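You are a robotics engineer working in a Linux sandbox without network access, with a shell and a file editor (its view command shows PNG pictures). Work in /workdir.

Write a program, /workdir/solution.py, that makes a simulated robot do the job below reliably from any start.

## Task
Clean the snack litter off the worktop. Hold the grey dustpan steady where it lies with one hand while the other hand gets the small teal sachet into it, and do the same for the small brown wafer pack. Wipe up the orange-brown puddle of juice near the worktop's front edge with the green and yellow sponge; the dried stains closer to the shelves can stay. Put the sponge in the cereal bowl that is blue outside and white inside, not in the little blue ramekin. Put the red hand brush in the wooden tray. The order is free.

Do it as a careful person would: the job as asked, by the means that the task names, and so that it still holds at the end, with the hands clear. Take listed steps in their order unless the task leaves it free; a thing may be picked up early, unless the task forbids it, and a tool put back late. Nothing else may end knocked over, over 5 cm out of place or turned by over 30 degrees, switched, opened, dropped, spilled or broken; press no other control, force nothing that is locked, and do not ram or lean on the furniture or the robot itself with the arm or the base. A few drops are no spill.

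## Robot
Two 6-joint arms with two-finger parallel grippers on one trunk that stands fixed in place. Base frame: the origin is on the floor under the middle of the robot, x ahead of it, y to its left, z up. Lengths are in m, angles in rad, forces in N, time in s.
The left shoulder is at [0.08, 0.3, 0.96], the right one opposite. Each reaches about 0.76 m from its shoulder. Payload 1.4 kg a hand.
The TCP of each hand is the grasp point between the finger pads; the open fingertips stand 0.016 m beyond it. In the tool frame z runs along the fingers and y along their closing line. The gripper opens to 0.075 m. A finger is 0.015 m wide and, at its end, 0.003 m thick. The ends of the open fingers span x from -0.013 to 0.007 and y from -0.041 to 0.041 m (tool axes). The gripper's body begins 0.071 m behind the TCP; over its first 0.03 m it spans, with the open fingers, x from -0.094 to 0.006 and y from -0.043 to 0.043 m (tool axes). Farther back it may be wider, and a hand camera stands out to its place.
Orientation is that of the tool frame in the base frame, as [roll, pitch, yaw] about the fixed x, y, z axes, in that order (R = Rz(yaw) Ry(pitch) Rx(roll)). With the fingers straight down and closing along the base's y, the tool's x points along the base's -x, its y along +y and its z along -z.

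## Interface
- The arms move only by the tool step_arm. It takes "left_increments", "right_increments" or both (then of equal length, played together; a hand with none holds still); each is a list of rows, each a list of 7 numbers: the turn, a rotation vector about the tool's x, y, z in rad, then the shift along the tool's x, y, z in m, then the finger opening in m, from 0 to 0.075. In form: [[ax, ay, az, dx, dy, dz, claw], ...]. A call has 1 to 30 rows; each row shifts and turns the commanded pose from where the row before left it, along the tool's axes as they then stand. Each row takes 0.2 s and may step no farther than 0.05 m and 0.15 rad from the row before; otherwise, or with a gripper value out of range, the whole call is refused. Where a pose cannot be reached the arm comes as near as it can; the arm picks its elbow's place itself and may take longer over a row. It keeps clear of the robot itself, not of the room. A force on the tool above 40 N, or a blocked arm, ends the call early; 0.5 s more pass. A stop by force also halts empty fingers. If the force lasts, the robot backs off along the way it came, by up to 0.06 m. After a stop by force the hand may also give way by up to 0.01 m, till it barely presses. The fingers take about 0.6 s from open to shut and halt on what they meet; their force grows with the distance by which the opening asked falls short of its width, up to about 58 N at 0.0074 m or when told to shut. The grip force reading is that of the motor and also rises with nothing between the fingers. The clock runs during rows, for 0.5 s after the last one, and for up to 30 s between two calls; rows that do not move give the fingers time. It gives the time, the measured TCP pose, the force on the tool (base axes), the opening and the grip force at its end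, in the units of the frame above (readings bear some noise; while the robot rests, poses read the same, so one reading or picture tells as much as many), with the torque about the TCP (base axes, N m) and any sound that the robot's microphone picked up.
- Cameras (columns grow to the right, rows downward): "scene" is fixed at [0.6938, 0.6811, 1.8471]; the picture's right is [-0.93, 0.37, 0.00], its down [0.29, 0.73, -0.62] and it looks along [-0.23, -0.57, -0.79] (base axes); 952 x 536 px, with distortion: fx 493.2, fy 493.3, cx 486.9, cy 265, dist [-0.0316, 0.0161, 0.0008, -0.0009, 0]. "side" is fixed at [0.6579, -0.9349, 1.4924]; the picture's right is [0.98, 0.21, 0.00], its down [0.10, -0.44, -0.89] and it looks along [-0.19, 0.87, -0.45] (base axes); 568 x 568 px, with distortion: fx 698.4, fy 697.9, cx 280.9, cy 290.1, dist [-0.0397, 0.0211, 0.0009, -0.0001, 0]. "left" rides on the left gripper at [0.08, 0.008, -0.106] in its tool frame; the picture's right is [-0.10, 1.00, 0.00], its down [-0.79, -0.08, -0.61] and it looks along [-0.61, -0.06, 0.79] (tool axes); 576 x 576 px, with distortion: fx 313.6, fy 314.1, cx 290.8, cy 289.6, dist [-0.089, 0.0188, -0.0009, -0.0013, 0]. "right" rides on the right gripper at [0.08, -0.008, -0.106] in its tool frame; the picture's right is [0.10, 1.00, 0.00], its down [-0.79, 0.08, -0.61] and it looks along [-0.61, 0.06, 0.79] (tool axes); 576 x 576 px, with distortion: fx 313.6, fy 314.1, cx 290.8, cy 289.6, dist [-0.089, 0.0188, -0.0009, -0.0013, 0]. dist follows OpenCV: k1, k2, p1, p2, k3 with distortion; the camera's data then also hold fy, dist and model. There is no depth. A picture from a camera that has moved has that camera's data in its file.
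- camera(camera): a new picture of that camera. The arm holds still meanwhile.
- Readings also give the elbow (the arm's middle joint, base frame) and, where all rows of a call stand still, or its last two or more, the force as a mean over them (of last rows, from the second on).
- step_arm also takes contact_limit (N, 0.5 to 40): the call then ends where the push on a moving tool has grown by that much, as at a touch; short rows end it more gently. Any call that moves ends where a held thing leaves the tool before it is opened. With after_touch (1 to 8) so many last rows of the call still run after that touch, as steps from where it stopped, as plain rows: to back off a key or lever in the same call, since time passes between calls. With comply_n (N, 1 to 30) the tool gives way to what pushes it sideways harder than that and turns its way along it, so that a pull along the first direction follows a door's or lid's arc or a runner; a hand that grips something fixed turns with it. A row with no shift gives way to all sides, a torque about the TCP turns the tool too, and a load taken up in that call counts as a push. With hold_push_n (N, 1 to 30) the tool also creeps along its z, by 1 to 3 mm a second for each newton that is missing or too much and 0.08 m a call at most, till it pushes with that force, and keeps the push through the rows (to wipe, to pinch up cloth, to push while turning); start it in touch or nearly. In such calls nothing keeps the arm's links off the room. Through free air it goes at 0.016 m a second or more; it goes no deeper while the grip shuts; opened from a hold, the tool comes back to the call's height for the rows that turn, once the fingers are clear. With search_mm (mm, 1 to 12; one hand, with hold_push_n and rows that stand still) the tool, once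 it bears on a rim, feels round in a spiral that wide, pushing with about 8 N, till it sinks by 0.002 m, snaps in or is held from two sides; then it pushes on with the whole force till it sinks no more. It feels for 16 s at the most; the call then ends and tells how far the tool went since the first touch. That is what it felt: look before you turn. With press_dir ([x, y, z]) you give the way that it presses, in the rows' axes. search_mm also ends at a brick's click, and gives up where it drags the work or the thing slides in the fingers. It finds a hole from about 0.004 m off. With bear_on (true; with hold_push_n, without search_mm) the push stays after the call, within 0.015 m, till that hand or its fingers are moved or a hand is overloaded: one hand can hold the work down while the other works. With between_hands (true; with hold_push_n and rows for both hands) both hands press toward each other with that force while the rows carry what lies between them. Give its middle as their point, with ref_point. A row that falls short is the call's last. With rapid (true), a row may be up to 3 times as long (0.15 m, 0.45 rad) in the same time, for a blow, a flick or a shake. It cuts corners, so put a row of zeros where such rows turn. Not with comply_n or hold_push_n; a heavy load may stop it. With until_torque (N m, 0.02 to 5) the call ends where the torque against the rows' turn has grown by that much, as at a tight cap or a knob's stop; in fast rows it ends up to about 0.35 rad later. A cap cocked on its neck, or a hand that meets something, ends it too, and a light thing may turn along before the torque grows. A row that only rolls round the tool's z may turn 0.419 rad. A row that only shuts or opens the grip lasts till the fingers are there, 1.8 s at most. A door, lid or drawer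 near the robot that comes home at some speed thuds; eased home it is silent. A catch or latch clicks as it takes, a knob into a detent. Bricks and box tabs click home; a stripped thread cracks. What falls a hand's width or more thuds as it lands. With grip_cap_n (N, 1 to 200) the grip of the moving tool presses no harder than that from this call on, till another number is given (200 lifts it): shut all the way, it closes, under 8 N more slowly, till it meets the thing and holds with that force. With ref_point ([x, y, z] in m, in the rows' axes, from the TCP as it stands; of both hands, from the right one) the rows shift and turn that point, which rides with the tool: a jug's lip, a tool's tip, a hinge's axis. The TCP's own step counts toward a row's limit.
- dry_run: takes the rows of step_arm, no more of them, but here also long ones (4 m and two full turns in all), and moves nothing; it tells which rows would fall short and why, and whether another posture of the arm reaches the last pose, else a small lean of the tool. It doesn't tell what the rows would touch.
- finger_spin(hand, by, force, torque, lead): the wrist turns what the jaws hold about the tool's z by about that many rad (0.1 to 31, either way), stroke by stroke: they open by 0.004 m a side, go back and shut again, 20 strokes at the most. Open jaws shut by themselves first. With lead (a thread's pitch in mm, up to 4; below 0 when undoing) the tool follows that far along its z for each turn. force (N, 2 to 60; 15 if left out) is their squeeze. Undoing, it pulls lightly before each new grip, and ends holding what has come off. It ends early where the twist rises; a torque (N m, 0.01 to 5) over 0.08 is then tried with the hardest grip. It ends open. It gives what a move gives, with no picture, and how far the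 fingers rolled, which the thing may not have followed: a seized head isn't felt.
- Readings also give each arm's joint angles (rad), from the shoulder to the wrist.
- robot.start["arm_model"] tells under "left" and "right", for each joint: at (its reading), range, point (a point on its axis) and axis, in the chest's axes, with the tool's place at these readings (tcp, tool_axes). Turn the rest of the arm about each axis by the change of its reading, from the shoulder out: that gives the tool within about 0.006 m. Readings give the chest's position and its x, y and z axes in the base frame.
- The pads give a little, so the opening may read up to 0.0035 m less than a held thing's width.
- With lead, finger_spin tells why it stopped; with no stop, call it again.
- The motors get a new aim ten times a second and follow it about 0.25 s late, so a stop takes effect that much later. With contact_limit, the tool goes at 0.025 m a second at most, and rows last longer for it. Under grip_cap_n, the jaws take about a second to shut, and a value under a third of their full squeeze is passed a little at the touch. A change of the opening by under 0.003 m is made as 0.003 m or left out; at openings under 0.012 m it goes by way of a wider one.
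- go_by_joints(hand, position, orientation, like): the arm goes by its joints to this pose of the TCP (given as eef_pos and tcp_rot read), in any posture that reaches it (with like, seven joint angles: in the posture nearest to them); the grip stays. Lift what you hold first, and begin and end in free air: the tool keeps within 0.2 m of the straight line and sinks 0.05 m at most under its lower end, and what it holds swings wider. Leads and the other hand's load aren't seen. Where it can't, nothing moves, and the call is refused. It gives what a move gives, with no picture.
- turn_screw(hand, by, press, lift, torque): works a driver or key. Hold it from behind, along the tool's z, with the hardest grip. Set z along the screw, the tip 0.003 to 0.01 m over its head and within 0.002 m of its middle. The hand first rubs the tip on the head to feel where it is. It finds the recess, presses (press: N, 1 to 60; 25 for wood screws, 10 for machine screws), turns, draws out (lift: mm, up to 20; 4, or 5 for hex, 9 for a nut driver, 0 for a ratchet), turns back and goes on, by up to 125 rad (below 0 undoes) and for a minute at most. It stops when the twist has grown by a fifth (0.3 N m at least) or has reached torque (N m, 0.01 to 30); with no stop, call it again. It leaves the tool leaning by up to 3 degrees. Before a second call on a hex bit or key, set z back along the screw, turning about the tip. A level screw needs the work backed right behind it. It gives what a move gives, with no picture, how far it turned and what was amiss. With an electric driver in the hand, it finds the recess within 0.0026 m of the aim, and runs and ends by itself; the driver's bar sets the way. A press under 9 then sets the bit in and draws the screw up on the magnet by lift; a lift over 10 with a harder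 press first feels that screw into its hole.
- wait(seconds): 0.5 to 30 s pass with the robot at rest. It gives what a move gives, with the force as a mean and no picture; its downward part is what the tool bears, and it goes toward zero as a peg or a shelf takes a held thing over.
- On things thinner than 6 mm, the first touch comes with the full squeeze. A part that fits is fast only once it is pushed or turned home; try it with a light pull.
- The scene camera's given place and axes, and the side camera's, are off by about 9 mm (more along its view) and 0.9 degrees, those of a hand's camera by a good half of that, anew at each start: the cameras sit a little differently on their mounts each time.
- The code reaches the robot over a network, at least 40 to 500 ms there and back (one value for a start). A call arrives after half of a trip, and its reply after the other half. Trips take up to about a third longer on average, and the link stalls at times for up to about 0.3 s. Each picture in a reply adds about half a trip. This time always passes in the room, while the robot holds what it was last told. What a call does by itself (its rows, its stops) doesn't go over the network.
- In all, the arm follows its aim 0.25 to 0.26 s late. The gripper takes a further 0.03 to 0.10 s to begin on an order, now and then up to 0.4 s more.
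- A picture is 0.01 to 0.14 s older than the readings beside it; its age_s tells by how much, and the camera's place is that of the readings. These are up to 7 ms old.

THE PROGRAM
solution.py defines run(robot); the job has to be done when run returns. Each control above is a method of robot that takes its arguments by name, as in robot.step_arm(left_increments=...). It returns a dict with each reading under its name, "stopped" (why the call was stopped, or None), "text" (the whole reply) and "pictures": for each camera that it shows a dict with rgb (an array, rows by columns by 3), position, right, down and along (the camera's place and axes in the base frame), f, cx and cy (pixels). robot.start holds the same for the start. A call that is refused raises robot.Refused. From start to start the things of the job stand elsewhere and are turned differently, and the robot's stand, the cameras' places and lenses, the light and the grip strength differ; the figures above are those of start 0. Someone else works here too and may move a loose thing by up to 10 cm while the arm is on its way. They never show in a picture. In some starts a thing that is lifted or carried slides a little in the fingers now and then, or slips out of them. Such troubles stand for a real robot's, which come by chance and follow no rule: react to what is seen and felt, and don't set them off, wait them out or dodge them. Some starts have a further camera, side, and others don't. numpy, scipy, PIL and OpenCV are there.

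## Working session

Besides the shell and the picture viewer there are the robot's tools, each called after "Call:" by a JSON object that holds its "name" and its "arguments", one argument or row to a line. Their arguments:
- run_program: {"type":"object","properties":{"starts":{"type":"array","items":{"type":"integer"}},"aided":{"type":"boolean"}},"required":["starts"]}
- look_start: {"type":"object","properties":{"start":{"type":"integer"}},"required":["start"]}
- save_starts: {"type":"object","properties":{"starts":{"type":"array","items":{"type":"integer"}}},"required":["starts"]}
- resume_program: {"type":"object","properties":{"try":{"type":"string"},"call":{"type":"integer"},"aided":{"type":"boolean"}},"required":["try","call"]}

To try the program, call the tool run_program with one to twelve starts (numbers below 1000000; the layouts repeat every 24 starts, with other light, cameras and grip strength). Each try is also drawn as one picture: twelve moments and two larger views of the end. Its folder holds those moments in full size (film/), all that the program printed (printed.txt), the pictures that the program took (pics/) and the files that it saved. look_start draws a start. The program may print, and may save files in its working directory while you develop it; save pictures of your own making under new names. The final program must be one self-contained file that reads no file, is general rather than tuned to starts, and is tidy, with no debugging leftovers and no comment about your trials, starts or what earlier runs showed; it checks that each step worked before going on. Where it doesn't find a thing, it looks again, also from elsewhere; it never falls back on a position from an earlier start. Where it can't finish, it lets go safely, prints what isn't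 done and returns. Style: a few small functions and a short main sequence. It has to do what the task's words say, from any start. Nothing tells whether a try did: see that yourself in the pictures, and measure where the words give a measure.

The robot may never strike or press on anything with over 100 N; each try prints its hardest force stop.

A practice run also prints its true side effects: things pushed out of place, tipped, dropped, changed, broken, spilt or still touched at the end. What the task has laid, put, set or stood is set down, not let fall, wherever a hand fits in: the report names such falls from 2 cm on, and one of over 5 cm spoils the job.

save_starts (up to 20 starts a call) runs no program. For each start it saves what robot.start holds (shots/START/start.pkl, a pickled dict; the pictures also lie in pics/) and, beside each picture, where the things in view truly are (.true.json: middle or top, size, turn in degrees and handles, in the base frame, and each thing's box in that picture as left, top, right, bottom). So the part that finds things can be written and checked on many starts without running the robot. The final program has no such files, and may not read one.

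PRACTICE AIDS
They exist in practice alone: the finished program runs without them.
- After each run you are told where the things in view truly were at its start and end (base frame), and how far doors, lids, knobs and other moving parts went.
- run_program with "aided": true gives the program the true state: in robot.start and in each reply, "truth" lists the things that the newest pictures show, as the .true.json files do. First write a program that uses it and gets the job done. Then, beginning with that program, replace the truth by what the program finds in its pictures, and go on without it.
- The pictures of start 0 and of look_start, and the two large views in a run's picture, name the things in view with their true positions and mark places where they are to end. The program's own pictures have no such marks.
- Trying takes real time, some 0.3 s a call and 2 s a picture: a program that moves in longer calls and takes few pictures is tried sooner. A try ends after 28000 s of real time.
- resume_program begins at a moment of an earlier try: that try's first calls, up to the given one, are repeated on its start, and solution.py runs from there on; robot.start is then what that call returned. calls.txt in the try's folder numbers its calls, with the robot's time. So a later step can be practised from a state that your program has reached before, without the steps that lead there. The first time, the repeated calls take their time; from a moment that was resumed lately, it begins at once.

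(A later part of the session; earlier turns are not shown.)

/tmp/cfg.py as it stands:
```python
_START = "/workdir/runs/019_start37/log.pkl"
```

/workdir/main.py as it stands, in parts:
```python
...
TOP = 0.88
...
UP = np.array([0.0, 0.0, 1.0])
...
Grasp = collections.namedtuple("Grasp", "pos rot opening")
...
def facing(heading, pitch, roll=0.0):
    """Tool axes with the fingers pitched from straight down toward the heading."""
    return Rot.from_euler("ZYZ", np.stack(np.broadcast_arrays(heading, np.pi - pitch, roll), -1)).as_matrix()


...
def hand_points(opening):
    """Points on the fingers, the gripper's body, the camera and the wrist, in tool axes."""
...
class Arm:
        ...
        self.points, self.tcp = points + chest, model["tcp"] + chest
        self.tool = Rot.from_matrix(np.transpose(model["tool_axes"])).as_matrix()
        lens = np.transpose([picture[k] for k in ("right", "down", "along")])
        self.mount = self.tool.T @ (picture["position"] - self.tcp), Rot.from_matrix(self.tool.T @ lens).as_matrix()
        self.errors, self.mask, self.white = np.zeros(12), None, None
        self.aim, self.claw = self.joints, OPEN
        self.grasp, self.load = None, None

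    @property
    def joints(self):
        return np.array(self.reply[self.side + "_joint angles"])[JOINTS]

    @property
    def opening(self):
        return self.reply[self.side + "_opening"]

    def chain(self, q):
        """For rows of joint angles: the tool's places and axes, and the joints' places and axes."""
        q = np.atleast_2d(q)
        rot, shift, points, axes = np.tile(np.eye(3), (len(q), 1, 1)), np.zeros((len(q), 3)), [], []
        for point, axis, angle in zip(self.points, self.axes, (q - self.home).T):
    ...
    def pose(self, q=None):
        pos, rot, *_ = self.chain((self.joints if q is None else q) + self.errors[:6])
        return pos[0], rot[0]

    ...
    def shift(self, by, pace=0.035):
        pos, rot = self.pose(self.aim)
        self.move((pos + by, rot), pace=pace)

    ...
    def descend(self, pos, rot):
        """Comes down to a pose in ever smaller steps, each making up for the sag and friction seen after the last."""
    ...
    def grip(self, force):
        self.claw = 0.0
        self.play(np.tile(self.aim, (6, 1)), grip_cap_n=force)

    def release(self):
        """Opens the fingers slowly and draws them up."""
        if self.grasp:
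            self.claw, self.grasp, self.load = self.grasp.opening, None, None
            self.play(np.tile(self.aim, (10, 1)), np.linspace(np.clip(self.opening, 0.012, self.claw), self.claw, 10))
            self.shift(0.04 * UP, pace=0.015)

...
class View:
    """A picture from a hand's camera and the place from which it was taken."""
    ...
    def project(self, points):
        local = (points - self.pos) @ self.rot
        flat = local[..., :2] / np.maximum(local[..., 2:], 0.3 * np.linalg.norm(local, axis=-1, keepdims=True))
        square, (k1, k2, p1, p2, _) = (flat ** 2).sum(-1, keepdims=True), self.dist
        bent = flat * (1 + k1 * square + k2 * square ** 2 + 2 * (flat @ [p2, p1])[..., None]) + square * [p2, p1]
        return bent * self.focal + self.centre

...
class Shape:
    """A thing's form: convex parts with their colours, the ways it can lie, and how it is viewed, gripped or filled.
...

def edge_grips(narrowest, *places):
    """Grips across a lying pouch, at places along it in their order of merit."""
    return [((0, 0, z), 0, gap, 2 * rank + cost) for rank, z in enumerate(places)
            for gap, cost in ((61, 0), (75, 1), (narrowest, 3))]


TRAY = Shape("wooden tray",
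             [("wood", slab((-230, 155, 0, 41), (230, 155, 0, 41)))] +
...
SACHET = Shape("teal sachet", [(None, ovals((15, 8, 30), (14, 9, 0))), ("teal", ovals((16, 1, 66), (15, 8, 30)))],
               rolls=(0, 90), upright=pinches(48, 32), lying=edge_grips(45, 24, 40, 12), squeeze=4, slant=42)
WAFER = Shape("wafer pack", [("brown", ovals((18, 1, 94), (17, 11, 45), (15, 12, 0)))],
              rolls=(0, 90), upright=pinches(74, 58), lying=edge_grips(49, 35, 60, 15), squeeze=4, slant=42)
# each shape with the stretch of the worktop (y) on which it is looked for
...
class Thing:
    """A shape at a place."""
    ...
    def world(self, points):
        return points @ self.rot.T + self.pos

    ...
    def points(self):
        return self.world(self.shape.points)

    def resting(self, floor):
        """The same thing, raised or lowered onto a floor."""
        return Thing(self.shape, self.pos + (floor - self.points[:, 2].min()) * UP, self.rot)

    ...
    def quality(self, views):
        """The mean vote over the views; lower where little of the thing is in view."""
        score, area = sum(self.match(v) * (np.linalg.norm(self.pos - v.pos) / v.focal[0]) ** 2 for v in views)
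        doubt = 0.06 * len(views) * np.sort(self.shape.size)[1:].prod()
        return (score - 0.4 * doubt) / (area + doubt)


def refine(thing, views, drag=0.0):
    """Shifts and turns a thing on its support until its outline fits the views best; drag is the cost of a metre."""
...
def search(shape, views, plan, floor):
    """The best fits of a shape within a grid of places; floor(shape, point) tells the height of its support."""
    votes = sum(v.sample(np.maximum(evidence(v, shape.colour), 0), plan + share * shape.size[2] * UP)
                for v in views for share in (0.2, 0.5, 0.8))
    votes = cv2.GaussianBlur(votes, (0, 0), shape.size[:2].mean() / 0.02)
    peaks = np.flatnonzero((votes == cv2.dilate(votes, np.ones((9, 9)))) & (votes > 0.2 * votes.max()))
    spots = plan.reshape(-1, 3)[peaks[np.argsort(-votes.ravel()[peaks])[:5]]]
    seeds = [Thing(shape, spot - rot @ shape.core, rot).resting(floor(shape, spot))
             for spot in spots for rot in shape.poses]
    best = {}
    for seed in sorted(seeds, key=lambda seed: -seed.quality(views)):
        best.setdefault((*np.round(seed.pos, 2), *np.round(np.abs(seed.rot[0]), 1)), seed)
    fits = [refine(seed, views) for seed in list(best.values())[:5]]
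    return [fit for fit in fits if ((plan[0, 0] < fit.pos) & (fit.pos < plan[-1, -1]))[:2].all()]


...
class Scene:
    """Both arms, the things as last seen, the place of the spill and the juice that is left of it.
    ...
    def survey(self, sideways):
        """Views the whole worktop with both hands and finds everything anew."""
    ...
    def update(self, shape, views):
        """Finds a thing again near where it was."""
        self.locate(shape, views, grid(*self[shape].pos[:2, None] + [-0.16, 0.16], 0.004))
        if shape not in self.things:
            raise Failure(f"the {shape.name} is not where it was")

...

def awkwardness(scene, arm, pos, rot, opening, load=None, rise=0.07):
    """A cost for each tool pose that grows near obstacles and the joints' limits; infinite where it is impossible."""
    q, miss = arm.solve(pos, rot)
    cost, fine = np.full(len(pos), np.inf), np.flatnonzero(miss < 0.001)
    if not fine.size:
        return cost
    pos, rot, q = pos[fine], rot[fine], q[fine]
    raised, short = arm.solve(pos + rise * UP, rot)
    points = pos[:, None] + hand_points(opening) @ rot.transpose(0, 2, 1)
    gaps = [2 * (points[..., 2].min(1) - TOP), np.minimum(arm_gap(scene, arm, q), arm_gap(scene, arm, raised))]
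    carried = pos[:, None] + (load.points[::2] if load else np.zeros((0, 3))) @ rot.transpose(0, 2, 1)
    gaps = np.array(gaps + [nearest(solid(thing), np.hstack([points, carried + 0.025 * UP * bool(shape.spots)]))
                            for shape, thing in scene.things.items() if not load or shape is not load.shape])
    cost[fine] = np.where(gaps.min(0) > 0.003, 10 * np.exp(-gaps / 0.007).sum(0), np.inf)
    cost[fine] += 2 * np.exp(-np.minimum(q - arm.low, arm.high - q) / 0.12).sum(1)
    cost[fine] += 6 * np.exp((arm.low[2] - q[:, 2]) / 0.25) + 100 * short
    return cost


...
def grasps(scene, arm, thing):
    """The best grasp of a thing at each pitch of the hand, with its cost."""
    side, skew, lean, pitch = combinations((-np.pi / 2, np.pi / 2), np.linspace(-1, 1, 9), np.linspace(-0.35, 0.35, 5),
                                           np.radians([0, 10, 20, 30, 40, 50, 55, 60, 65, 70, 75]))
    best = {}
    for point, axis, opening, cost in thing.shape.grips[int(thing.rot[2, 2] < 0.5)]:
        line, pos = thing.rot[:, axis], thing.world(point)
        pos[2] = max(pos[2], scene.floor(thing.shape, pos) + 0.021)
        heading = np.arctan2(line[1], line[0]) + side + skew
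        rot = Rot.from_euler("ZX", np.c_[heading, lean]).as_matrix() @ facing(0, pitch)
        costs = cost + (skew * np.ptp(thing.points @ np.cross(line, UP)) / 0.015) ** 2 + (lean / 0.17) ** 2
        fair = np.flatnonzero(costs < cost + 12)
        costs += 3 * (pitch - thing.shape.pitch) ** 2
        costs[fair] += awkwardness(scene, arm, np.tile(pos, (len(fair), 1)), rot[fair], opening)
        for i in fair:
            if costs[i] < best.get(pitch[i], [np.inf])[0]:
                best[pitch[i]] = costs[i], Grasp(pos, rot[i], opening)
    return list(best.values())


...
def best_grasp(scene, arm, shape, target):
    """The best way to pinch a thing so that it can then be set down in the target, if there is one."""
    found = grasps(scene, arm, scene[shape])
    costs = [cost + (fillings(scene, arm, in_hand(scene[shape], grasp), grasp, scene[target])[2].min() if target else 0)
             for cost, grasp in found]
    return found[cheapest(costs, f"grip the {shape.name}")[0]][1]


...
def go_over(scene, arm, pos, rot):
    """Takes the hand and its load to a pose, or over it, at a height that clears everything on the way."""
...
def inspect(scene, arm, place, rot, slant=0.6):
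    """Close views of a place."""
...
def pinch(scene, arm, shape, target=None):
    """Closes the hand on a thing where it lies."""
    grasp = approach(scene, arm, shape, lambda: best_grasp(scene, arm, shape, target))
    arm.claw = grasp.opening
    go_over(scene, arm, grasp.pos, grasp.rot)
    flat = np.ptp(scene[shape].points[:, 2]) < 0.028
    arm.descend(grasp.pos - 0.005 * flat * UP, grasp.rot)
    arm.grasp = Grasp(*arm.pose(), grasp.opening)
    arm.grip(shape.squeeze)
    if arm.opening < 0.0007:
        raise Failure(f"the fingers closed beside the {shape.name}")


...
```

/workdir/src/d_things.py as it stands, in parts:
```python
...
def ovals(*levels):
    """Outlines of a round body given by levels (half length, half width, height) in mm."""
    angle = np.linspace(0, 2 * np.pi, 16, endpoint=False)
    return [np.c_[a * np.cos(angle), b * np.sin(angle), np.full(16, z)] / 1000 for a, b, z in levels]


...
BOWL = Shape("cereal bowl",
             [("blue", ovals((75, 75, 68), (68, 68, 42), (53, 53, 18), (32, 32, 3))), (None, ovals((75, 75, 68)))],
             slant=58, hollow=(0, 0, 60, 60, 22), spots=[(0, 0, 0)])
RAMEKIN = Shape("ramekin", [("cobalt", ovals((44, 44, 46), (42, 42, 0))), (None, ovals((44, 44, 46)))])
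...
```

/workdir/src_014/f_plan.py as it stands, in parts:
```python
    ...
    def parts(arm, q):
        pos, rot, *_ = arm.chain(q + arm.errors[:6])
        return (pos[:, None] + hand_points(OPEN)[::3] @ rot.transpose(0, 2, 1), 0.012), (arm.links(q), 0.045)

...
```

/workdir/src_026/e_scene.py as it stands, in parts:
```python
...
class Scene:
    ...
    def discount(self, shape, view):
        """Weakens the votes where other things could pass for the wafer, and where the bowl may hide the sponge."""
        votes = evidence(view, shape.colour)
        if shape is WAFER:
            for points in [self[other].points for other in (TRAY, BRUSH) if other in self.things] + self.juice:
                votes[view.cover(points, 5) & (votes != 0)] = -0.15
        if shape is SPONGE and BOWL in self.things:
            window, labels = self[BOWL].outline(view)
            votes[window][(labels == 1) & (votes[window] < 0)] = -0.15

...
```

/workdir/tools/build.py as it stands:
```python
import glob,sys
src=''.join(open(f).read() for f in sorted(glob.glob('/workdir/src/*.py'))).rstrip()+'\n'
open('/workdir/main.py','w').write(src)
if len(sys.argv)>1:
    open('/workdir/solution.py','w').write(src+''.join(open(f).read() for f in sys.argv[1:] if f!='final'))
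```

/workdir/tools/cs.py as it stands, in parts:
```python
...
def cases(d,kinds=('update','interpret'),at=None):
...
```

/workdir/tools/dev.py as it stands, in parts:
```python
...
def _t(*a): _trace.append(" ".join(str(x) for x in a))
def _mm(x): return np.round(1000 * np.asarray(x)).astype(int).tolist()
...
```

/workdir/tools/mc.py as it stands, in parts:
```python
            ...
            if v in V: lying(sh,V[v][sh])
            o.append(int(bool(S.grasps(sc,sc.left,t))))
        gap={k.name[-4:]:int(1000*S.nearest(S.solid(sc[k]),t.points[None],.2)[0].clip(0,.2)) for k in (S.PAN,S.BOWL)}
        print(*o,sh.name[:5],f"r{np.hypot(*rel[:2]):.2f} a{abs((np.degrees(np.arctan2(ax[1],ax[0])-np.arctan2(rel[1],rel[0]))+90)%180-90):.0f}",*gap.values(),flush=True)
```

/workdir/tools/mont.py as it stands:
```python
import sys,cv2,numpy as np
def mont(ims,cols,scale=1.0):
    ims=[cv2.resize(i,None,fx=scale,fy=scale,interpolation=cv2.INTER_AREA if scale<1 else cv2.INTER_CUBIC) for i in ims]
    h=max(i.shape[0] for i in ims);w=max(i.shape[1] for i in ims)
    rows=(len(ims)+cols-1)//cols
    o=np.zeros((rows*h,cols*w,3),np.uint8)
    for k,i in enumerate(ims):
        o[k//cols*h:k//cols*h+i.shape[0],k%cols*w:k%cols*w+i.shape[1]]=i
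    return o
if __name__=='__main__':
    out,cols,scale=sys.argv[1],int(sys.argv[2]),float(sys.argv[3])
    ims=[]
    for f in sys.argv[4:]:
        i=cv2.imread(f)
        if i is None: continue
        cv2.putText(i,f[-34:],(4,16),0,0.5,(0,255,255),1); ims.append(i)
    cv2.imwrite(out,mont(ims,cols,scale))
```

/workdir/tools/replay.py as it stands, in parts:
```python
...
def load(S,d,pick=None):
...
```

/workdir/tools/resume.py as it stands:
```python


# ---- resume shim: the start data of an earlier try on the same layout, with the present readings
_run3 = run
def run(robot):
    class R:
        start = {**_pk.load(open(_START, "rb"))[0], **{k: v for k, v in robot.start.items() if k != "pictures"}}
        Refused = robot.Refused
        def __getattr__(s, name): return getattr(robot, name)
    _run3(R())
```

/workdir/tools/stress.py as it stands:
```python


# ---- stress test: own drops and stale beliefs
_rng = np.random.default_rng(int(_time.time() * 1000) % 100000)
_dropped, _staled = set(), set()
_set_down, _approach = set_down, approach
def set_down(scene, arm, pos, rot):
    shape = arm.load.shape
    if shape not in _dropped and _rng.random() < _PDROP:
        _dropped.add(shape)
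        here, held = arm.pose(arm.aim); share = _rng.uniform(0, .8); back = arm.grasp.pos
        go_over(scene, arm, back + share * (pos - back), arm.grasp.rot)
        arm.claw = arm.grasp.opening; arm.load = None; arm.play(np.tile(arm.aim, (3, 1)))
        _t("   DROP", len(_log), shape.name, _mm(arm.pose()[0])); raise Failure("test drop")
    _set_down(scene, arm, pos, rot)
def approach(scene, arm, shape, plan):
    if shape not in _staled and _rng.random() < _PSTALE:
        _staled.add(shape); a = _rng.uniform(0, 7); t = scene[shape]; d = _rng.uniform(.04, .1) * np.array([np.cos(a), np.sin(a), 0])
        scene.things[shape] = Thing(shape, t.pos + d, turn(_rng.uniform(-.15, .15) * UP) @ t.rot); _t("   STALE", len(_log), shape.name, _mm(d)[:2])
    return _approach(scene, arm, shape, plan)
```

```bash
cd /workdir; export OMP_NUM_THREADS=1; cat > /tmp/bb.py <<'E'
import sys,glob,json;sys.path[:0]=['/workdir/tools']
from cs import *
names={S.TRAY:'wooden tray',S.PAN:'dustpan',S.BRUSH:'hand brush',S.BOWL:'cereal bowl',S.SPONGE:'sponge',S.SACHET:'mint sachet',S.WAFER:'wafer pack',S.RAMEKIN:'ramekin'}
def truth(d):
    T={}
    for f in glob.glob(f"shots/{int(d.split('start')[1])%24}/pics/*.true.json"):
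        for t in json.load(open(f))['things']:
            if 'centre' in t and not (t['name']=='cereal bowl' and t['centre'][1]<0): T[t['name']]=np.array(t['centre'])
    return T
def data():
    for d in sorted(glob.glob('runs/019_*')+glob.glob('runs/020_*')):
        C=cases(d);views=next(C)[4];sc=next(C)[3];T=truth(d)
        off={k:t.pos-T[names[k]] for k,t in sc.things.items() if names[k] in T}
        g=np.mean([off[k] for k in (S.SPONGE,S.SACHET,S.WAFER)],0)*[1,1,0]
        yield d,views,sc,T,off,g
if __name__=='__main__':
    B={};ims=[]
    for d,views,sc,T,off,g in data():
        for k in off: B.setdefault(k.name,[]).append((off[k]-g)[:2]*1000)
        if len(ims)<8:
            t=S.Thing(S.BOWL,T['cereal bowl']+g,np.eye(3))
            for v in (views[3],views[1]):
                x,y=v.project(t.pos).astype(int);k=3;im=cv2.resize(v.rgb[...,::-1],None,fx=k,fy=k,interpolation=cv2.INTER_CUBIC)
                for ring in t.shape.parts[0][1]: cv2.polylines(im,[np.int32(k*(v.project(t.world(ring))+.5)-.5)],True,(0,255,255),1,cv2.LINE_AA)
                im=np.pad(im,((300,300),(300,300),(0,0)));r=280 if v is views[3] else 170
                ims.append(cv2.resize(im[k*y+300-r:k*y+300+r,k*x+300-r:k*x+300+r],(370,370),interpolation=cv2.INTER_AREA))
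    for k,v in B.items(): print(k,np.round(np.mean(v,0)),np.round(np.std(v,0)))
    cv2.imwrite('view/a.png',mont(ims,4,1))
E
python3 /tmp/bb.py; grep -h -o '"name": "cereal bowl", "centre[^}]*"yaw' shots/1/pics/000_scene.true.json | head -2
```

```text
wooden tray [ 3. -1.] [12.  2.]
dustpan [1. 0.] [5. 2.]
hand brush [3. 0.] [8. 2.]
cereal bowl [6. 4.] [2. 3.]
sponge [-0.  0.] [4. 2.]
teal sachet [-1. -1.] [2. 2.]
wafer pack [1. 0.] [2. 2.]
ramekin [-2.  3.] [11.  0.]
"name": "cereal bowl", "centre": [0.693, 0.386, 0.914], "size": [0.15, 0.148, 0.068], "yaw
```

View /workdir/view/a.png

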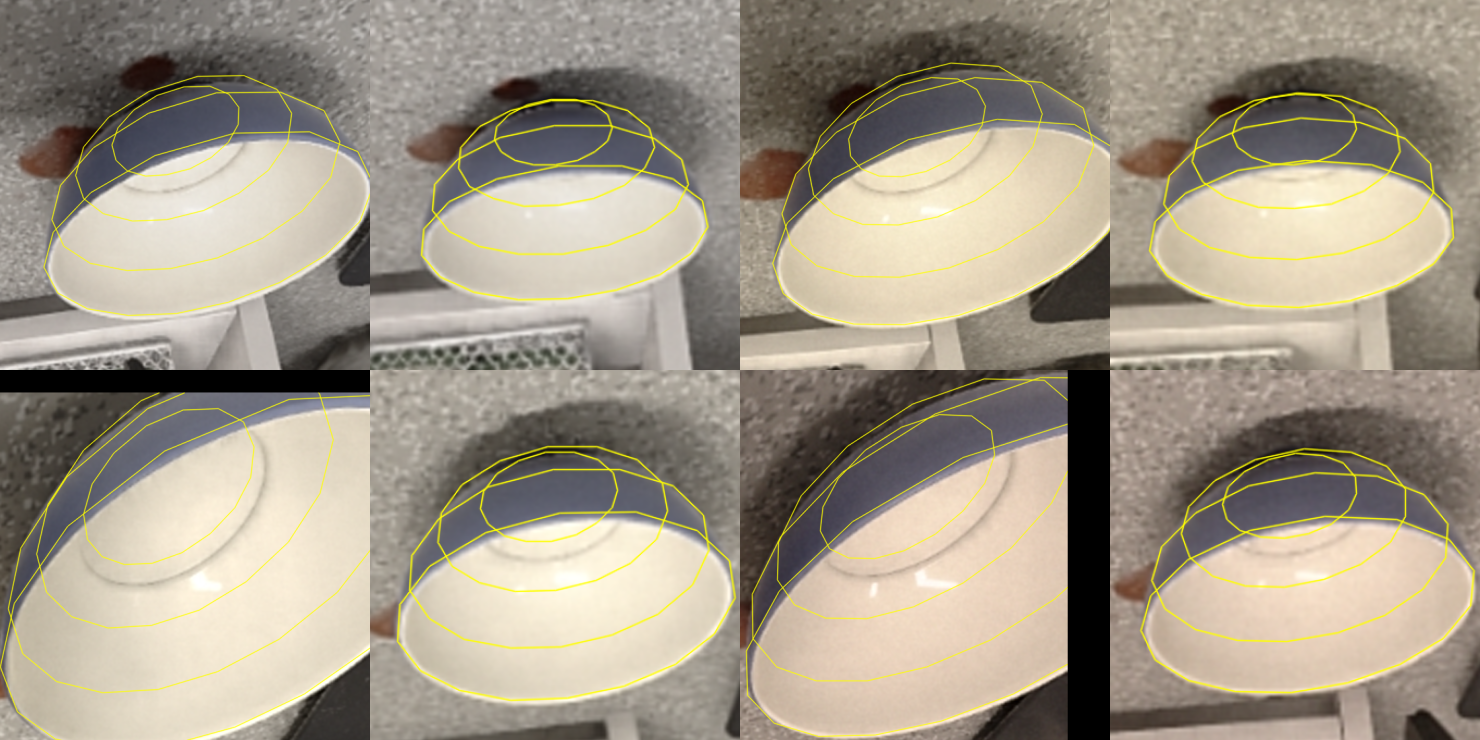

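```bash
cd /workdir; export OMP_NUM_THREADS=1; cat > /tmp/bb2.py <<'E'
import sys;sys.path[:0]=['/tmp']
from bb import *
o=S.ovals;whole=o((75,75,68),(68,68,42),(53,53,18),(32,32,3))
def mk(up,op): return S.Shape('b',[(None,whole),('blue',o(*up)),(None,o(op))])
V={'old':S.BOWL,'30':mk([(75,75,68),(68,68,42),(61,61,30)],(75,75,68)),'30r':mk([(74,74,66),(68,68,42),(61,61,30)],(74,74,68)),
   '42r':mk([(74,74,66),(67,67,42)],(74,74,68)),'36r':mk([(73,73,66),(64,64,36)],(73,73,68)),'30s':mk([(73,73,66),(66,66,42),(59,59,30)],(73,73,68))}
R={k:[] for k in V}
for d,views,sc,T,off,g in data():
    close=next(c for c in cases(d,('update',)) if c[2] is S.BOWL)[4]
    for k,sh in V.items():
        t0=S.Thing(sh,sc[S.BOWL].pos,np.eye(3));t=S.refine(t0,views);u=S.refine(t0,close)
        R[k].append([*((t.pos-T['cereal bowl']-g)[:2]*1000),100*t.quality(views),*((u.pos-T['cereal bowl']-g)[:2]*1000),100*u.quality(close)])
for k,v in R.items(): print(k,np.round(np.mean(v,0)),np.round(np.std(v,0)),np.round(np.min(v,0))[[2,5]])
E
python3 /tmp/bb2.py
```

```text
old [ 6.  4. 50.  9.  4. 67.] [2. 3. 5. 3. 3. 7.] [36. 51.]
30 [ 5.  3. 54.  9.  4. 67.] [2. 3. 4. 2. 3. 7.] [43. 51.]
30r [ 4.  3. 54.  8.  4. 67.] [2. 3. 4. 2. 3. 7.] [42. 50.]
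42r [ 3.  2. 51.  7.  3. 67.] [2. 3. 4. 2. 3. 6.] [42. 51.]
36r [ 3.  2. 54.  7.  3. 67.] [2. 3. 4. 2. 3. 7.] [44. 50.]
30s [ 3.  2. 56.  7.  3. 67.] [2. 3. 4. 2. 3. 7.] [44. 50.]
```

```bash
cd /workdir; export OMP_NUM_THREADS=1; python3 - <<'E'
def sub(p,*pairs):
    s=open(p).read()
    for a,b in pairs:
        assert s.count(a)==1,(p,a,s.count(a));s=s.replace(a,b)
    open(p,'w').write(s)
sub('src/d_things.py',
('''             [("blue", ovals((75, 75, 68), (68, 68, 42), (53, 53, 18), (32, 32, 3))), (None, ovals((75, 75, 68)))],
''','''             [(None, ovals((75, 75, 68), (68, 68, 42), (53, 53, 18), (32, 32, 0))),
              ("blue", ovals((73, 73, 66), (66, 66, 42), (59, 59, 30))), (None, ovals((73, 73, 68)))],
'''))
sub('src/e_scene.py',("votes[window][(labels == 1) & (votes[window] < 0)]","votes[window][np.isin(labels, (1, 2)) & (votes[window] < 0)]"))
E
python3 tools/build.py; cat > /tmp/hit.py <<'E'
import sys;sys.path[:0]=['/tmp']
from bb import *
d='runs/027_start109';start,log=pickle.load(open(d+'/log.pkl','rb'))
for n,kind,sh,sc,views in cases(d,('interpret',),at=[26,66]): print(n,mm(S.refine(S.Thing(S.BOWL,np.array([.608,.294,.914]),np.eye(3)),views).pos))
n,kind,sh,sc,views=next(cases(d,at=[198]));a=sc.left
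bowl=S.Thing(S.BOWL,np.array([.598,.292,.914]),np.eye(3));H=S.hand_points(.075)
for i in range(200,206):
    r=log[i-1][2];a.reply=r;p,R=a.pose();P=p+S.hand_points(r['left_opening'])@R.T;dist=S.cKDTree(bowl.points).query(P)[0];j=dist.argmin()
    print(i,mm(p-[0,0,.88]),r['left_opening'],np.round(r['left_ft_force']),'bowl gap',mm(dist[j]),mm(H[j]),'low',mm(P[:,2].min()-.88))
E
python3 /tmp/hit.py; python3 /tmp/bb2.py | head -1
```

```text
26 [603, 292, 914]
66 [603, 294, 914]
200 [611, 168, 54] 0.0598 [ 9. -0.  0.] bowl gap 2 [91, 16, -96] low 37
201 [614, 168, 48] 0.0598 [3. 0. 1.] bowl gap 3 [7, 57, -32] low 31
202 [621, 167, 43] 0.0598 [6. 0. 5.] bowl gap 2 [7, 61, -41] low 26
203 [624, 160, 36] 0.0598 [ 4. -2.  8.] bowl gap 1 [55, 5, -100] low 18
204 [626, 160, 34] 0.0598 [ 2. -2. 12.] bowl gap 2 [7, 64, -50] low 15
205 [622, 162, 18] 0.0027 [-4. -0.  5.] bowl gap 2 [30, 11, -100] low 1
old [ 1.  2. 56.  5.  3. 68.] [2. 3. 4. 2. 3. 7.] [45. 51.]
```

```bash
cd /workdir; cat > /tmp/exp.py <<'E'


def _exp(robot):
    scene = Scene(robot); scene.survey(0); a = scene.left
    for k, (gap, depth) in enumerate(_TRIALS):
        t = scene[SACHET]; line = t.rot[:, 2]; h = (np.arctan2(line[1], line[0]) + np.pi) % np.pi - np.pi / 2
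        rot = facing(np.clip(h, -.7, .5), np.radians(40))
        scene.update(SACHET, inspect(scene, a, t.pos, rot, SACHET.slant)); t = scene[SACHET]
        pos = np.r_[t.pos[:2] + [0, -0.004], TOP + 0.021]
        a.claw = gap; go_over(scene, a, pos, rot); a.descend(pos - depth * UP, rot)
        cv2.imwrite(f"e{k}a.jpg", View(a).rgb[150:400, 140:440, ::-1])
        a.grasp = Grasp(*a.pose(), gap); a.grip(4)
        cv2.imwrite(f"e{k}b.jpg", View(a).rgb[150:400, 140:440, ::-1])
        try:
            a.shift(0.03 * UP, pace=0.015); a.shift([-0.005, -0.01, 0.05]); a.shift([0, 0.01, 0]); a.shift([0, -0.01, 0])
            _t("held", gap, depth, _mm(a.opening), a.opening)
            cv2.imwrite(f"e{k}c.jpg", View(a).rgb[150:400, 140:440, ::-1])
            a.shift(-0.075 * UP, pace=0.015)
        except Failure as e: _t("lost", e)
        a.release()
_run = _exp
_TRIALS = [(0.036, 0.005), (0.046, 0.005), (0.028, 0.005), (0.036, 0.010)]
E
python3 tools/build.py tools/dev.py tools/resume.py /tmp/cfg.py /tmp/exp.py
```

```text
(no output)
```

Call:
{"name": "resume_program", "arguments": {
  "try": "026_start109",
  "call": 82
}}

```text
start 109: the program ran to its end; ended at 394 s after 110 calls; force stops 0; side effects: sponge was laid on the spill, not wiped over it; mint sachet was let fall 5 cm into its place; picture: runs/028_start109/film.png
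truly, at the start (base frame, m): dustpan middle [0.534, -0.034, 0.912], turned 3.0 degrees; mint sachet middle [0.591, 0.155, 0.913], turned 168.0 degrees; wafer pack middle [0.723, 0.217, 0.927], turned -5.0 degrees; sponge middle [0.451, 0.375, 0.896]; cereal bowl middle [0.601, 0.305, 0.914], turned -97.0 degrees; hand brush middle [0.479, -0.225, 0.919], turned 0.0 degrees; wooden tray middle [0.585, -0.43, 0.911], turned 0.0 degrees; flour scoop middle [0.48, -0.7, 0.901], turned -70.0 degrees; kitchen scale tare button middle [0.664, 0.435, 0.899], slid to -0.0 (shut 0.0, open 0.002); ramekin middle [0.52, 0.66, 0.903], turned -90.0 degrees
truly, at the end (base frame, m): dustpan middle [0.535, -0.034, 0.912], turned 3.0 degrees; mint sachet middle [0.592, 0.173, 0.885]; wafer pack middle [0.723, 0.217, 0.927], turned -5.0 degrees; sponge middle [0.451, 0.375, 0.896], turned 97.0 degrees; cereal bowl middle [0.601, 0.305, 0.914], turned -97.0 degrees; hand brush middle [0.607, -0.394, 0.928], turned -1.0 degrees; wooden tray middle [0.585, -0.43, 0.911], turned 0.0 degrees; kitchen scale tare button middle [0.664, 0.435, 0.899], slid to -0.0 (shut 0.0, open 0.002); cracker bag middle [0.877, 0.152, 0.994], turned -90.0 degrees; cracker bag middle [0.903, 0.231, 0.989], turned -85.0 degrees; peanut butter jar middle [0.898, 0.038, 0.99], turned -90.0 degrees; kitchen scale middle [0.75, 0.49, 0.889], turned -90.0 degrees; cracker bag middle [0.933, 0.154, 0.998], turned -88.0 degrees; cracker basket middle [0.945, 0.193, 0.995], turned 2.0 degrees; jar lid middle [0.898, 0.038, 1.044], turned -90.0 degrees; almond butter jar middle [0.899, -0.043, 0.99], turned -87.0 degrees
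truly, parts that move: kitchen scale tare button slides from 0 (shut) to 2 (open) mm: -0 at the start, -0 to -0 on the way, -0 at the end
```

```bash
cd /workdir; python3 tools/build.py final; grep -v "look" runs/028_start109/trace.txt | cut -c1-150 | tail -n +3; python3 tools/mont.py view/a.png 6 0.8 runs/028_start109/e*.jpg
```

```text
30 see teal sachet  [612, 174, 889] d [1, -1] y2 q0.26/0.29 LY
36 down [612, 170, 16] l p40 h2 l0 err [3, -1, 4] aim [2, 4, -5] e1.27 F [5.0, -1.0, 2.0]
38 grip l (4,) 6 3.6
held 0.036 0.005 6 0.0058
51 see teal sachet  [608, 174, 889] d [-4, 1] y-1 q0.18/0.36 LY
57 down [608, 170, 16] l p40 h4 l-0 err [6, 0, 3] aim [4, 7, -15] e1.30 F [2.0, -2.0, 3.0]
59 grip l (4,) 2 29.1
held 0.046 0.005 2 0.0019
72 see teal sachet  [602, 183, 889] d [-6, 9] y-7 q0.03/0.37 LY
78 down [602, 179, 16] l p40 h3 l0 err [2, -1, 4] aim [3, 4, -14] e1.36 F [-1.0, -1.0, 3.0]
80 grip l (4,) 3 6.4
held 0.028 0.005 3 0.0027
93 see teal sachet  [596, 175, 889] d [-6, -8] y6 q-0.00/0.22 LY
99 down [596, 171, 11] l p40 h-4 l-0 err [11, -1, 8] aim [3, 4, -19] e1.42 F [3.0, -1.0, 5.0]
101 grip l (4,) 5 4.3
held 0.036 0.01 5 0.0048
```

View /workdir/view/a.png

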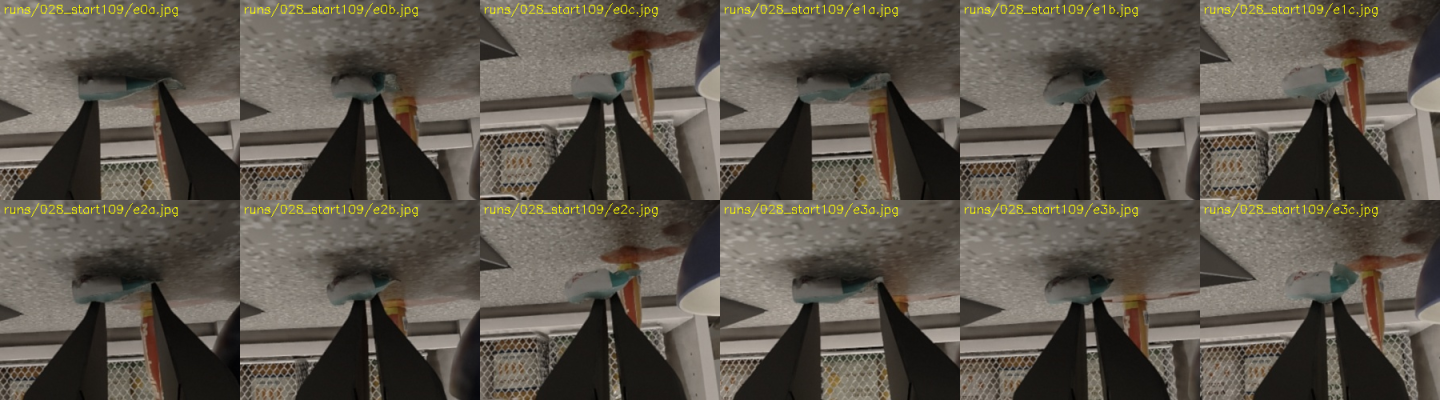

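```bash
cd /workdir; export OMP_NUM_THREADS=1; python3 - <<'E'
def sub(p,*pairs):
    s=open(p).read()
    for a,b in pairs:
        assert s.count(a)==1,(p,a,s.count(a));s=s.replace(a,b)
    open(p,'w').write(s)
s=open('src/d_things.py').read();old=s[s.index('def edge_grips'):s.index('TRAY = Shape')]
sub('src/d_things.py',(old,'''def plucks(*places):
    """Grips on a lying pouch, best at the first place: across its edges, or from on top, gathering a fold."""
    return [((0, 0, z), axis, gap, 2 * rank + cost) for rank, z in enumerate(places)
            for axis, gap, cost in ((0, 60, 0), (0, 46, 1.5), (2, 40, 3), (2, 26, 5))]


'''),("edge_grips(45, 24, 40, 12)","plucks(28, 40, 16)"),("edge_grips(49, 35, 60, 15)","plucks(42, 64, 20)"),
('''    def resting(self, floor):''','''    @property
    def flat(self):
        return np.ptp(self.points[:, 2]) < 0.028

    def resting(self, floor):'''))
sub('src/g_job.py',('''    flat = np.ptp(scene[shape].points[:, 2]) < 0.028
    arm.descend(grasp.pos - 0.005 * flat * UP, grasp.rot)''','''    arm.descend(grasp.pos - 0.005 * scene[shape].flat * UP, grasp.rot)'''))
sub('src/f_plan.py',("opening, load=None, rise=0.07):","opening, load=None, rise=0.07, touched=None):"),
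("for shape, thing in scene.things.items() if not load or shape is not load.shape])","for shape, thing in scene.things.items() if shape not in (touched, load and load.shape)])"),
("    best = {}\n    for point, axis","    best, touched = {}, thing.shape if thing.flat else None\n    for point, axis"),
("rot[fair], opening)","rot[fair], opening, touched=touched)"))
s=open('tools/mc.py').read()
s=s.replace("o.append(int(bool(S.grasps(sc,sc.left,t))))","""t0=time.time()
            try: g=S.best_grasp(sc,sc.left,sh,S.PAN);o+=[1,int(g.opening*1000)]
            except S.Failure: o+=[0,len(S.grasps(sc,sc.left,t))]""").replace("import sys,","import time,sys,").replace("*gap.values(),","*gap.values(),f'{time.time()-t0:.0f}s',")
open('tools/mc.py','w').write(s)
E
python3 tools/build.py; awk 'length>120' main.py; timeout 570 python3 tools/mc.py 0 new > /tmp/a.txt & timeout 570 python3 tools/mc.py 1 new > /tmp/b.txt; wait; cat /tmp/a.txt /tmp/b.txt | cut -d' ' -f1-3 | sort | uniq -c; cat /tmp/a.txt /tmp/b.txt | grep "^0" | cut -c3- | sort -k3 | paste - - - -;  cat /tmp/a.txt /tmp/b.txt | awk '{print $NF}' | sort -n | tail -1
```

```text
      2 0 0 teal
      2 0 0 wafer
      1 1 26 teal
      1 1 26 wafer
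     21 1 40 teal
     34 1 40 wafer
      6 1 46 teal
      8 1 46 wafer
     36 1 60 teal
     21 1 60 wafer
0 teal  r0.42 a70 9 200 7s	0 teal  r0.44 a70 9 200 10s	0 wafer r0.69 a39 12 113 3s	0 wafer r0.71 a17 11 162 2s
10s
```

```bash
cd /workdir; sed -i 's/if shape not in _dropped and _rng.random() < _PDROP:/if shape not in _dropped and _rng.random() < _PDROP.get(shape, 0):/; s/share = _rng.uniform(0, .8)/share = _rng.uniform(0, .55)/' tools/stress.py; echo "_PDROP, _PSTALE = {SACHET: 1, WAFER: 1}, 0" > /tmp/cfg.py; python3 tools/build.py tools/dev.py tools/stress.py /tmp/cfg.py
```

```text
(no output)
```

Call:
{"name": "run_program", "arguments": {
  "starts": [37,27,38,42,47]
}}

```text
start 37: the program ran to its end; ended at 807 s after 359 calls; force stops 0; side effects: none; picture: runs/029_start37/film.png
truly, at the start (base frame, m): dustpan middle [0.534, -0.034, 0.912], turned 3.0 degrees; mint sachet middle [0.591, 0.155, 0.913], turned 168.0 degrees; wafer pack middle [0.723, 0.217, 0.927], turned -5.0 degrees; sponge middle [0.451, 0.375, 0.896]; cereal bowl middle [0.601, 0.305, 0.914], turned -97.0 degrees; hand brush middle [0.479, -0.225, 0.919], turned 0.0 degrees; wooden tray middle [0.585, -0.43, 0.911], turned 0.0 degrees; flour scoop middle [0.48, -0.7, 0.901], turned -70.0 degrees; kitchen scale tare button middle [0.664, 0.435, 0.899], slid to -0.0 (shut 0.0, open 0.002); ramekin middle [0.52, 0.66, 0.903], turned -90.0 degrees
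truly, at the end (base frame, m): dustpan middle [0.535, -0.036, 0.912], turned 3.0 degrees; mint sachet middle [0.558, -0.034, 0.916]; wafer pack middle [0.589, 0.008, 0.893]; sponge middle [0.602, 0.304, 0.92], turned 173.0 degrees; cereal bowl middle [0.601, 0.305, 0.914], turned -97.0 degrees; hand brush middle [0.545, -0.44, 0.928], turned 0.0 degrees; wooden tray middle [0.585, -0.43, 0.911], turned 0.0 degrees; flour scoop middle [0.48, -0.7, 0.901], turned -70.0 degrees; ramekin middle [0.52, 0.66, 0.903], turned -90.0 degrees; kitchen scale tare button middle [0.664, 0.435, 0.899], slid to -0.0 (shut 0.0, open 0.002)
truly, parts that move: kitchen scale tare button slides from 0 (shut) to 2 (open) mm: -0 at the start, -0 to -0 on the way, -0 at the end; top right pantry counter drawer slides from 0 (shut) to 705 (open) mm: 0 at the start, 0 to 0 on the way, 0 at the end; dial turns from 0 (shut) to 355 (open) degrees: 0 at the start, 0 to 0 on the way, 0 at the end; second right pantry counter drawer slides from 0 (shut) to 705 (open) mm: 0 at the start, 0 to 0 on the way, 0 at the end; middle pantry counter cupboard door turns from 0 (shut) to 94 (open) degrees: 0 at the start, 0 to 0 on the way, 0 at the end; left pantry counter cupboard door turns from 0 (shut) to 94 (open) degrees: 0 at the start, 0 to 0 on the way, 0 at the end
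  FAIL 75 do_chore test drop
  FAIL 155 do_chore test drop
  STOP 209 stopped in row 4 (left hand): the held thing left the tool; the commanded pose

start 27: the program ran to its end; ended at 607 s after 289 calls; force stops 0; side effects: none; picture: runs/029_start27/film.png
truly, at the start (base frame, m): dustpan middle [0.504, -0.09, 0.912], turned -3.0 degrees; mint sachet middle [0.592, 0.133, 0.913], turned -158.0 degrees; wafer pack middle [0.669, 0.138, 0.927], turned 52.0 degrees; sponge middle [0.427, 0.41, 0.896]; cereal bowl middle [0.55, 0.24, 0.914], turned -90.0 degrees; hand brush middle [0.604, -0.278, 0.919], turned -173.0 degrees; wooden tray middle [0.535, -0.48, 0.911], turned 0.0 degrees; kitchen scale tare button middle [0.614, 0.385, 0.899], slid to -0.0 (shut 0.0, open 0.002); flour scoop middle [0.43, -0.75, 0.901], turned -70.0 degrees; ramekin middle [0.47, 0.61, 0.903], turned -90.0 degrees; kitchen scale middle [0.7, 0.44, 0.889], turned -90.0 degrees
truly, at the end (base frame, m): dustpan middle [0.505, -0.092, 0.912], turned -3.0 degrees; mint sachet middle [0.572, -0.071, 0.889]; wafer pack middle [0.542, -0.019, 0.892]; sponge middle [0.548, 0.242, 0.92], turned -34.0 degrees; cereal bowl middle [0.548, 0.241, 0.914], turned -86.0 degrees; hand brush middle [0.54, -0.486, 0.928], turned -175.0 degrees; wooden tray middle [0.535, -0.48, 0.911], turned 0.0 degrees; ramekin middle [0.47, 0.61, 0.903], turned -90.0 degrees; kitchen scale tare button middle [0.614, 0.385, 0.899], slid to -0.0 (shut 0.0, open 0.002); flour scoop middle [0.43, -0.75, 0.901], turned -70.0 degrees; ramekin middle [0.6, 0.62, 0.903], turned -90.0 degrees
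truly, parts that move: kitchen scale tare button slides from 0 (shut) to 2 (open) mm: -0 at the start, -0 to -0 on the way, -0 at the end; nut mill crank turns from 0 (shut) to 360 (open) degrees: 0 at the start, 0 to 0 on the way, 0 at the end; dial turns from 0 (shut) to 355 (open) degrees: 0 at the start, 0 to 0 on the way, 0 at the end; top right pantry counter drawer slides from 0 (shut) to 705 (open) mm: 0 at the start, 0 to 0 on the way, 0 at the end; second right pantry counter drawer slides from 0 (shut) to 705 (open) mm: 0 at the start, 0 to 0 on the way, 0 at the end; middle pantry counter cupboard door turns from 0 (shut) to 94 (open) degrees: 0 at the start, 0 to 0 on the way, 0 at the end; left pantry counter cupboard door turns from 0 (shut) to 94 (open) degrees: 0 at the start, 0 to 0 on the way, 0 at the end
  FAIL 75 do_chore test drop
  FAIL 156 do_chore test drop

start 38: the program ran to its end; ended at 618 s after 291 calls; force stops 0; side effects: none; picture: runs/029_start38/film.png
truly, at the start (base frame, m): dustpan middle [0.542, -0.05, 0.912], turned 0.0 degrees; mint sachet middle [0.533, 0.184, 0.913], turned 30.0 degrees; wafer pack middle [0.643, 0.149, 0.927], turned -140.0 degrees; sponge middle [0.416, 0.397, 0.896]; cereal bowl middle [0.67, 0.273, 0.914], turned -171.0 degrees; hand brush middle [0.479, -0.225, 0.919], turned 0.0 degrees; wooden tray middle [0.585, -0.43, 0.911], turned 0.0 degrees; flour scoop middle [0.48, -0.7, 0.901], turned -70.0 degrees; kitchen scale tare button middle [0.664, 0.435, 0.899], slid to -0.0 (shut 0.0, open 0.002); ramekin middle [0.52, 0.66, 0.903], turned -90.0 degrees
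truly, at the end (base frame, m): dustpan middle [0.543, -0.054, 0.912], turned 0.0 degrees; mint sachet middle [0.552, -0.015, 0.891]; wafer pack middle [0.537, -0.102, 0.929]; sponge middle [0.664, 0.275, 0.921], turned 167.0 degrees; cereal bowl middle [0.67, 0.273, 0.914], turned -171.0 degrees; hand brush middle [0.55, -0.436, 0.928], turned -1.0 degrees; wooden tray middle [0.585, -0.43, 0.911], turned 0.0 degrees; ramekin middle [0.52, 0.66, 0.903], turned -90.0 degrees; flour scoop middle [0.48, -0.7, 0.901], turned -70.0 degrees; kitchen scale tare button middle [0.664, 0.435, 0.899], slid to -0.0 (shut 0.0, open 0.002)
truly, parts that move: kitchen scale tare button slides from 0 (shut) to 2 (open) mm: -0 at the start, -0 to -0 on the way, -0 at the end; dial turns from 0 (shut) to 355 (open) degrees: 0 at the start, 0 to 0 on the way, 0 at the end; left pantry counter cupboard door turns from 0 (shut) to 94 (open) degrees: 0 at the start, 0 to 0 on the way, 0 at the end; middle pantry counter cupboard door turns from 0 (shut) to 94 (open) degrees: 0 at the start, 0 to 0 on the way, 0 at the end
  FAIL 76 do_chore test drop
  FAIL 158 do_chore test drop

start 42: the program ran to its end; ended at 838 s after 376 calls; force stops 0; side effects: mint sachet was dropped, not set down; mint sachet was let fall 14 cm into its place; picture: runs/029_start42/film.png
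truly, at the start (base frame, m): dustpan middle [0.542, 0.05, 0.912], turned 0.0 degrees; mint sachet middle [0.536, 0.201, 0.913], turned -89.0 degrees; wafer pack middle [0.695, 0.203, 0.927], turned -18.0 degrees; sponge middle [0.519, 0.417, 0.896]; cereal bowl middle [0.675, 0.365, 0.914], turned 111.0 degrees; hand brush middle [0.497, -0.121, 0.919], turned -1.0 degrees; wooden tray middle [0.585, -0.33, 0.911], turned 0.0 degrees; flour scoop middle [0.48, -0.6, 0.901], turned -70.0 degrees; kitchen scale tare button middle [0.664, 0.535, 0.899], slid to -0.0 (shut 0.0, open 0.002)
truly, at the end (base frame, m): dustpan middle [0.546, 0.056, 0.912], turned 2.0 degrees; mint sachet middle [0.516, 0.157, 0.894]; wafer pack middle [0.546, 0.013, 0.929]; sponge middle [0.677, 0.366, 0.921], turned 174.0 degrees; cereal bowl middle [0.675, 0.365, 0.914], turned 111.0 degrees; hand brush middle [0.587, -0.329, 0.928], turned -1.0 degrees; wooden tray middle [0.585, -0.33, 0.911], turned 0.0 degrees; flour scoop middle [0.48, -0.6, 0.901], turned -70.0 degrees; kitchen scale tare button middle [0.664, 0.535, 0.899], slid to -0.0 (shut 0.0, open 0.002); jar lid middle [0.7, -0.58, 0.972], turned -90.0 degrees
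truly, parts that move: kitchen scale tare button slides from 0 (shut) to 2 (open) mm: -0 at the start, -0 to -0 on the way, -0 at the end; dial turns from 0 (shut) to 355 (open) degrees: 0 at the start, 0 to 0 on the way, 0 at the end
  FAIL 76 do_chore test drop
  LOST 122 teal sachet -0.30
  FAIL 175 do_chore test drop

start 47: the program ran to its end; ended at 667 s after 290 calls; force stops 0; side effects: none; picture: runs/029_start47/film.png
truly, at the start (base frame, m): dustpan middle [0.542, 0.05, 0.912], turned 0.0 degrees; mint sachet middle [0.472, 0.209, 0.913], turned 53.0 degrees; wafer pack middle [0.726, 0.268, 0.927], turned -148.0 degrees; sponge middle [0.414, 0.45, 0.896]; cereal bowl middle [0.682, 0.39, 0.914], turned -12.0 degrees; hand brush middle [0.479, -0.125, 0.919], turned 0.0 degrees; wooden tray middle [0.585, -0.33, 0.911], turned 0.0 degrees; flour scoop middle [0.48, -0.6, 0.901], turned -70.0 degrees; kitchen scale tare button middle [0.664, 0.535, 0.899], slid to -0.0 (shut 0.0, open 0.002)
truly, at the end (base frame, m): dustpan middle [0.545, 0.05, 0.912], turned 1.0 degrees; mint sachet middle [0.56, 0.087, 0.889]; wafer pack middle [0.543, -0.003, 0.929]; sponge middle [0.686, 0.389, 0.921], turned 20.0 degrees; cereal bowl middle [0.682, 0.39, 0.914], turned -12.0 degrees; hand brush middle [0.545, -0.336, 0.928], turned 0.0 degrees; wooden tray middle [0.585, -0.33, 0.911], turned 0.0 degrees; flour scoop middle [0.48, -0.6, 0.901], turned -70.0 degrees; kitchen scale tare button middle [0.664, 0.535, 0.899], slid to -0.0 (shut 0.0, open 0.002); jar lid middle [0.7, -0.58, 0.972], turned -90.0 degrees
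truly, parts that move: kitchen scale tare button slides from 0 (shut) to 2 (open) mm: -0 at the start, -0 to -0 on the way, -0 at the end; dial turns from 0 (shut) to 355 (open) degrees: 0 at the start, 0 to 0 on the way, 0 at the end; popcorn maker switch turns from -12 (shut) to 12 (open) degrees: -12 at the start, -12 to -12 on the way, -12 at the end; middle pantry counter cupboard door turns from 0 (shut) to 94 (open) degrees: 0 at the start, 0 to 0 on the way, 0 at the end; left pantry counter cupboard door turns from 0 (shut) to 94 (open) degrees: 0 at the start, 0 to 0 on the way, 0 at the end
  FAIL 76 do_chore test drop
  FAIL 157 do_chore test drop
```

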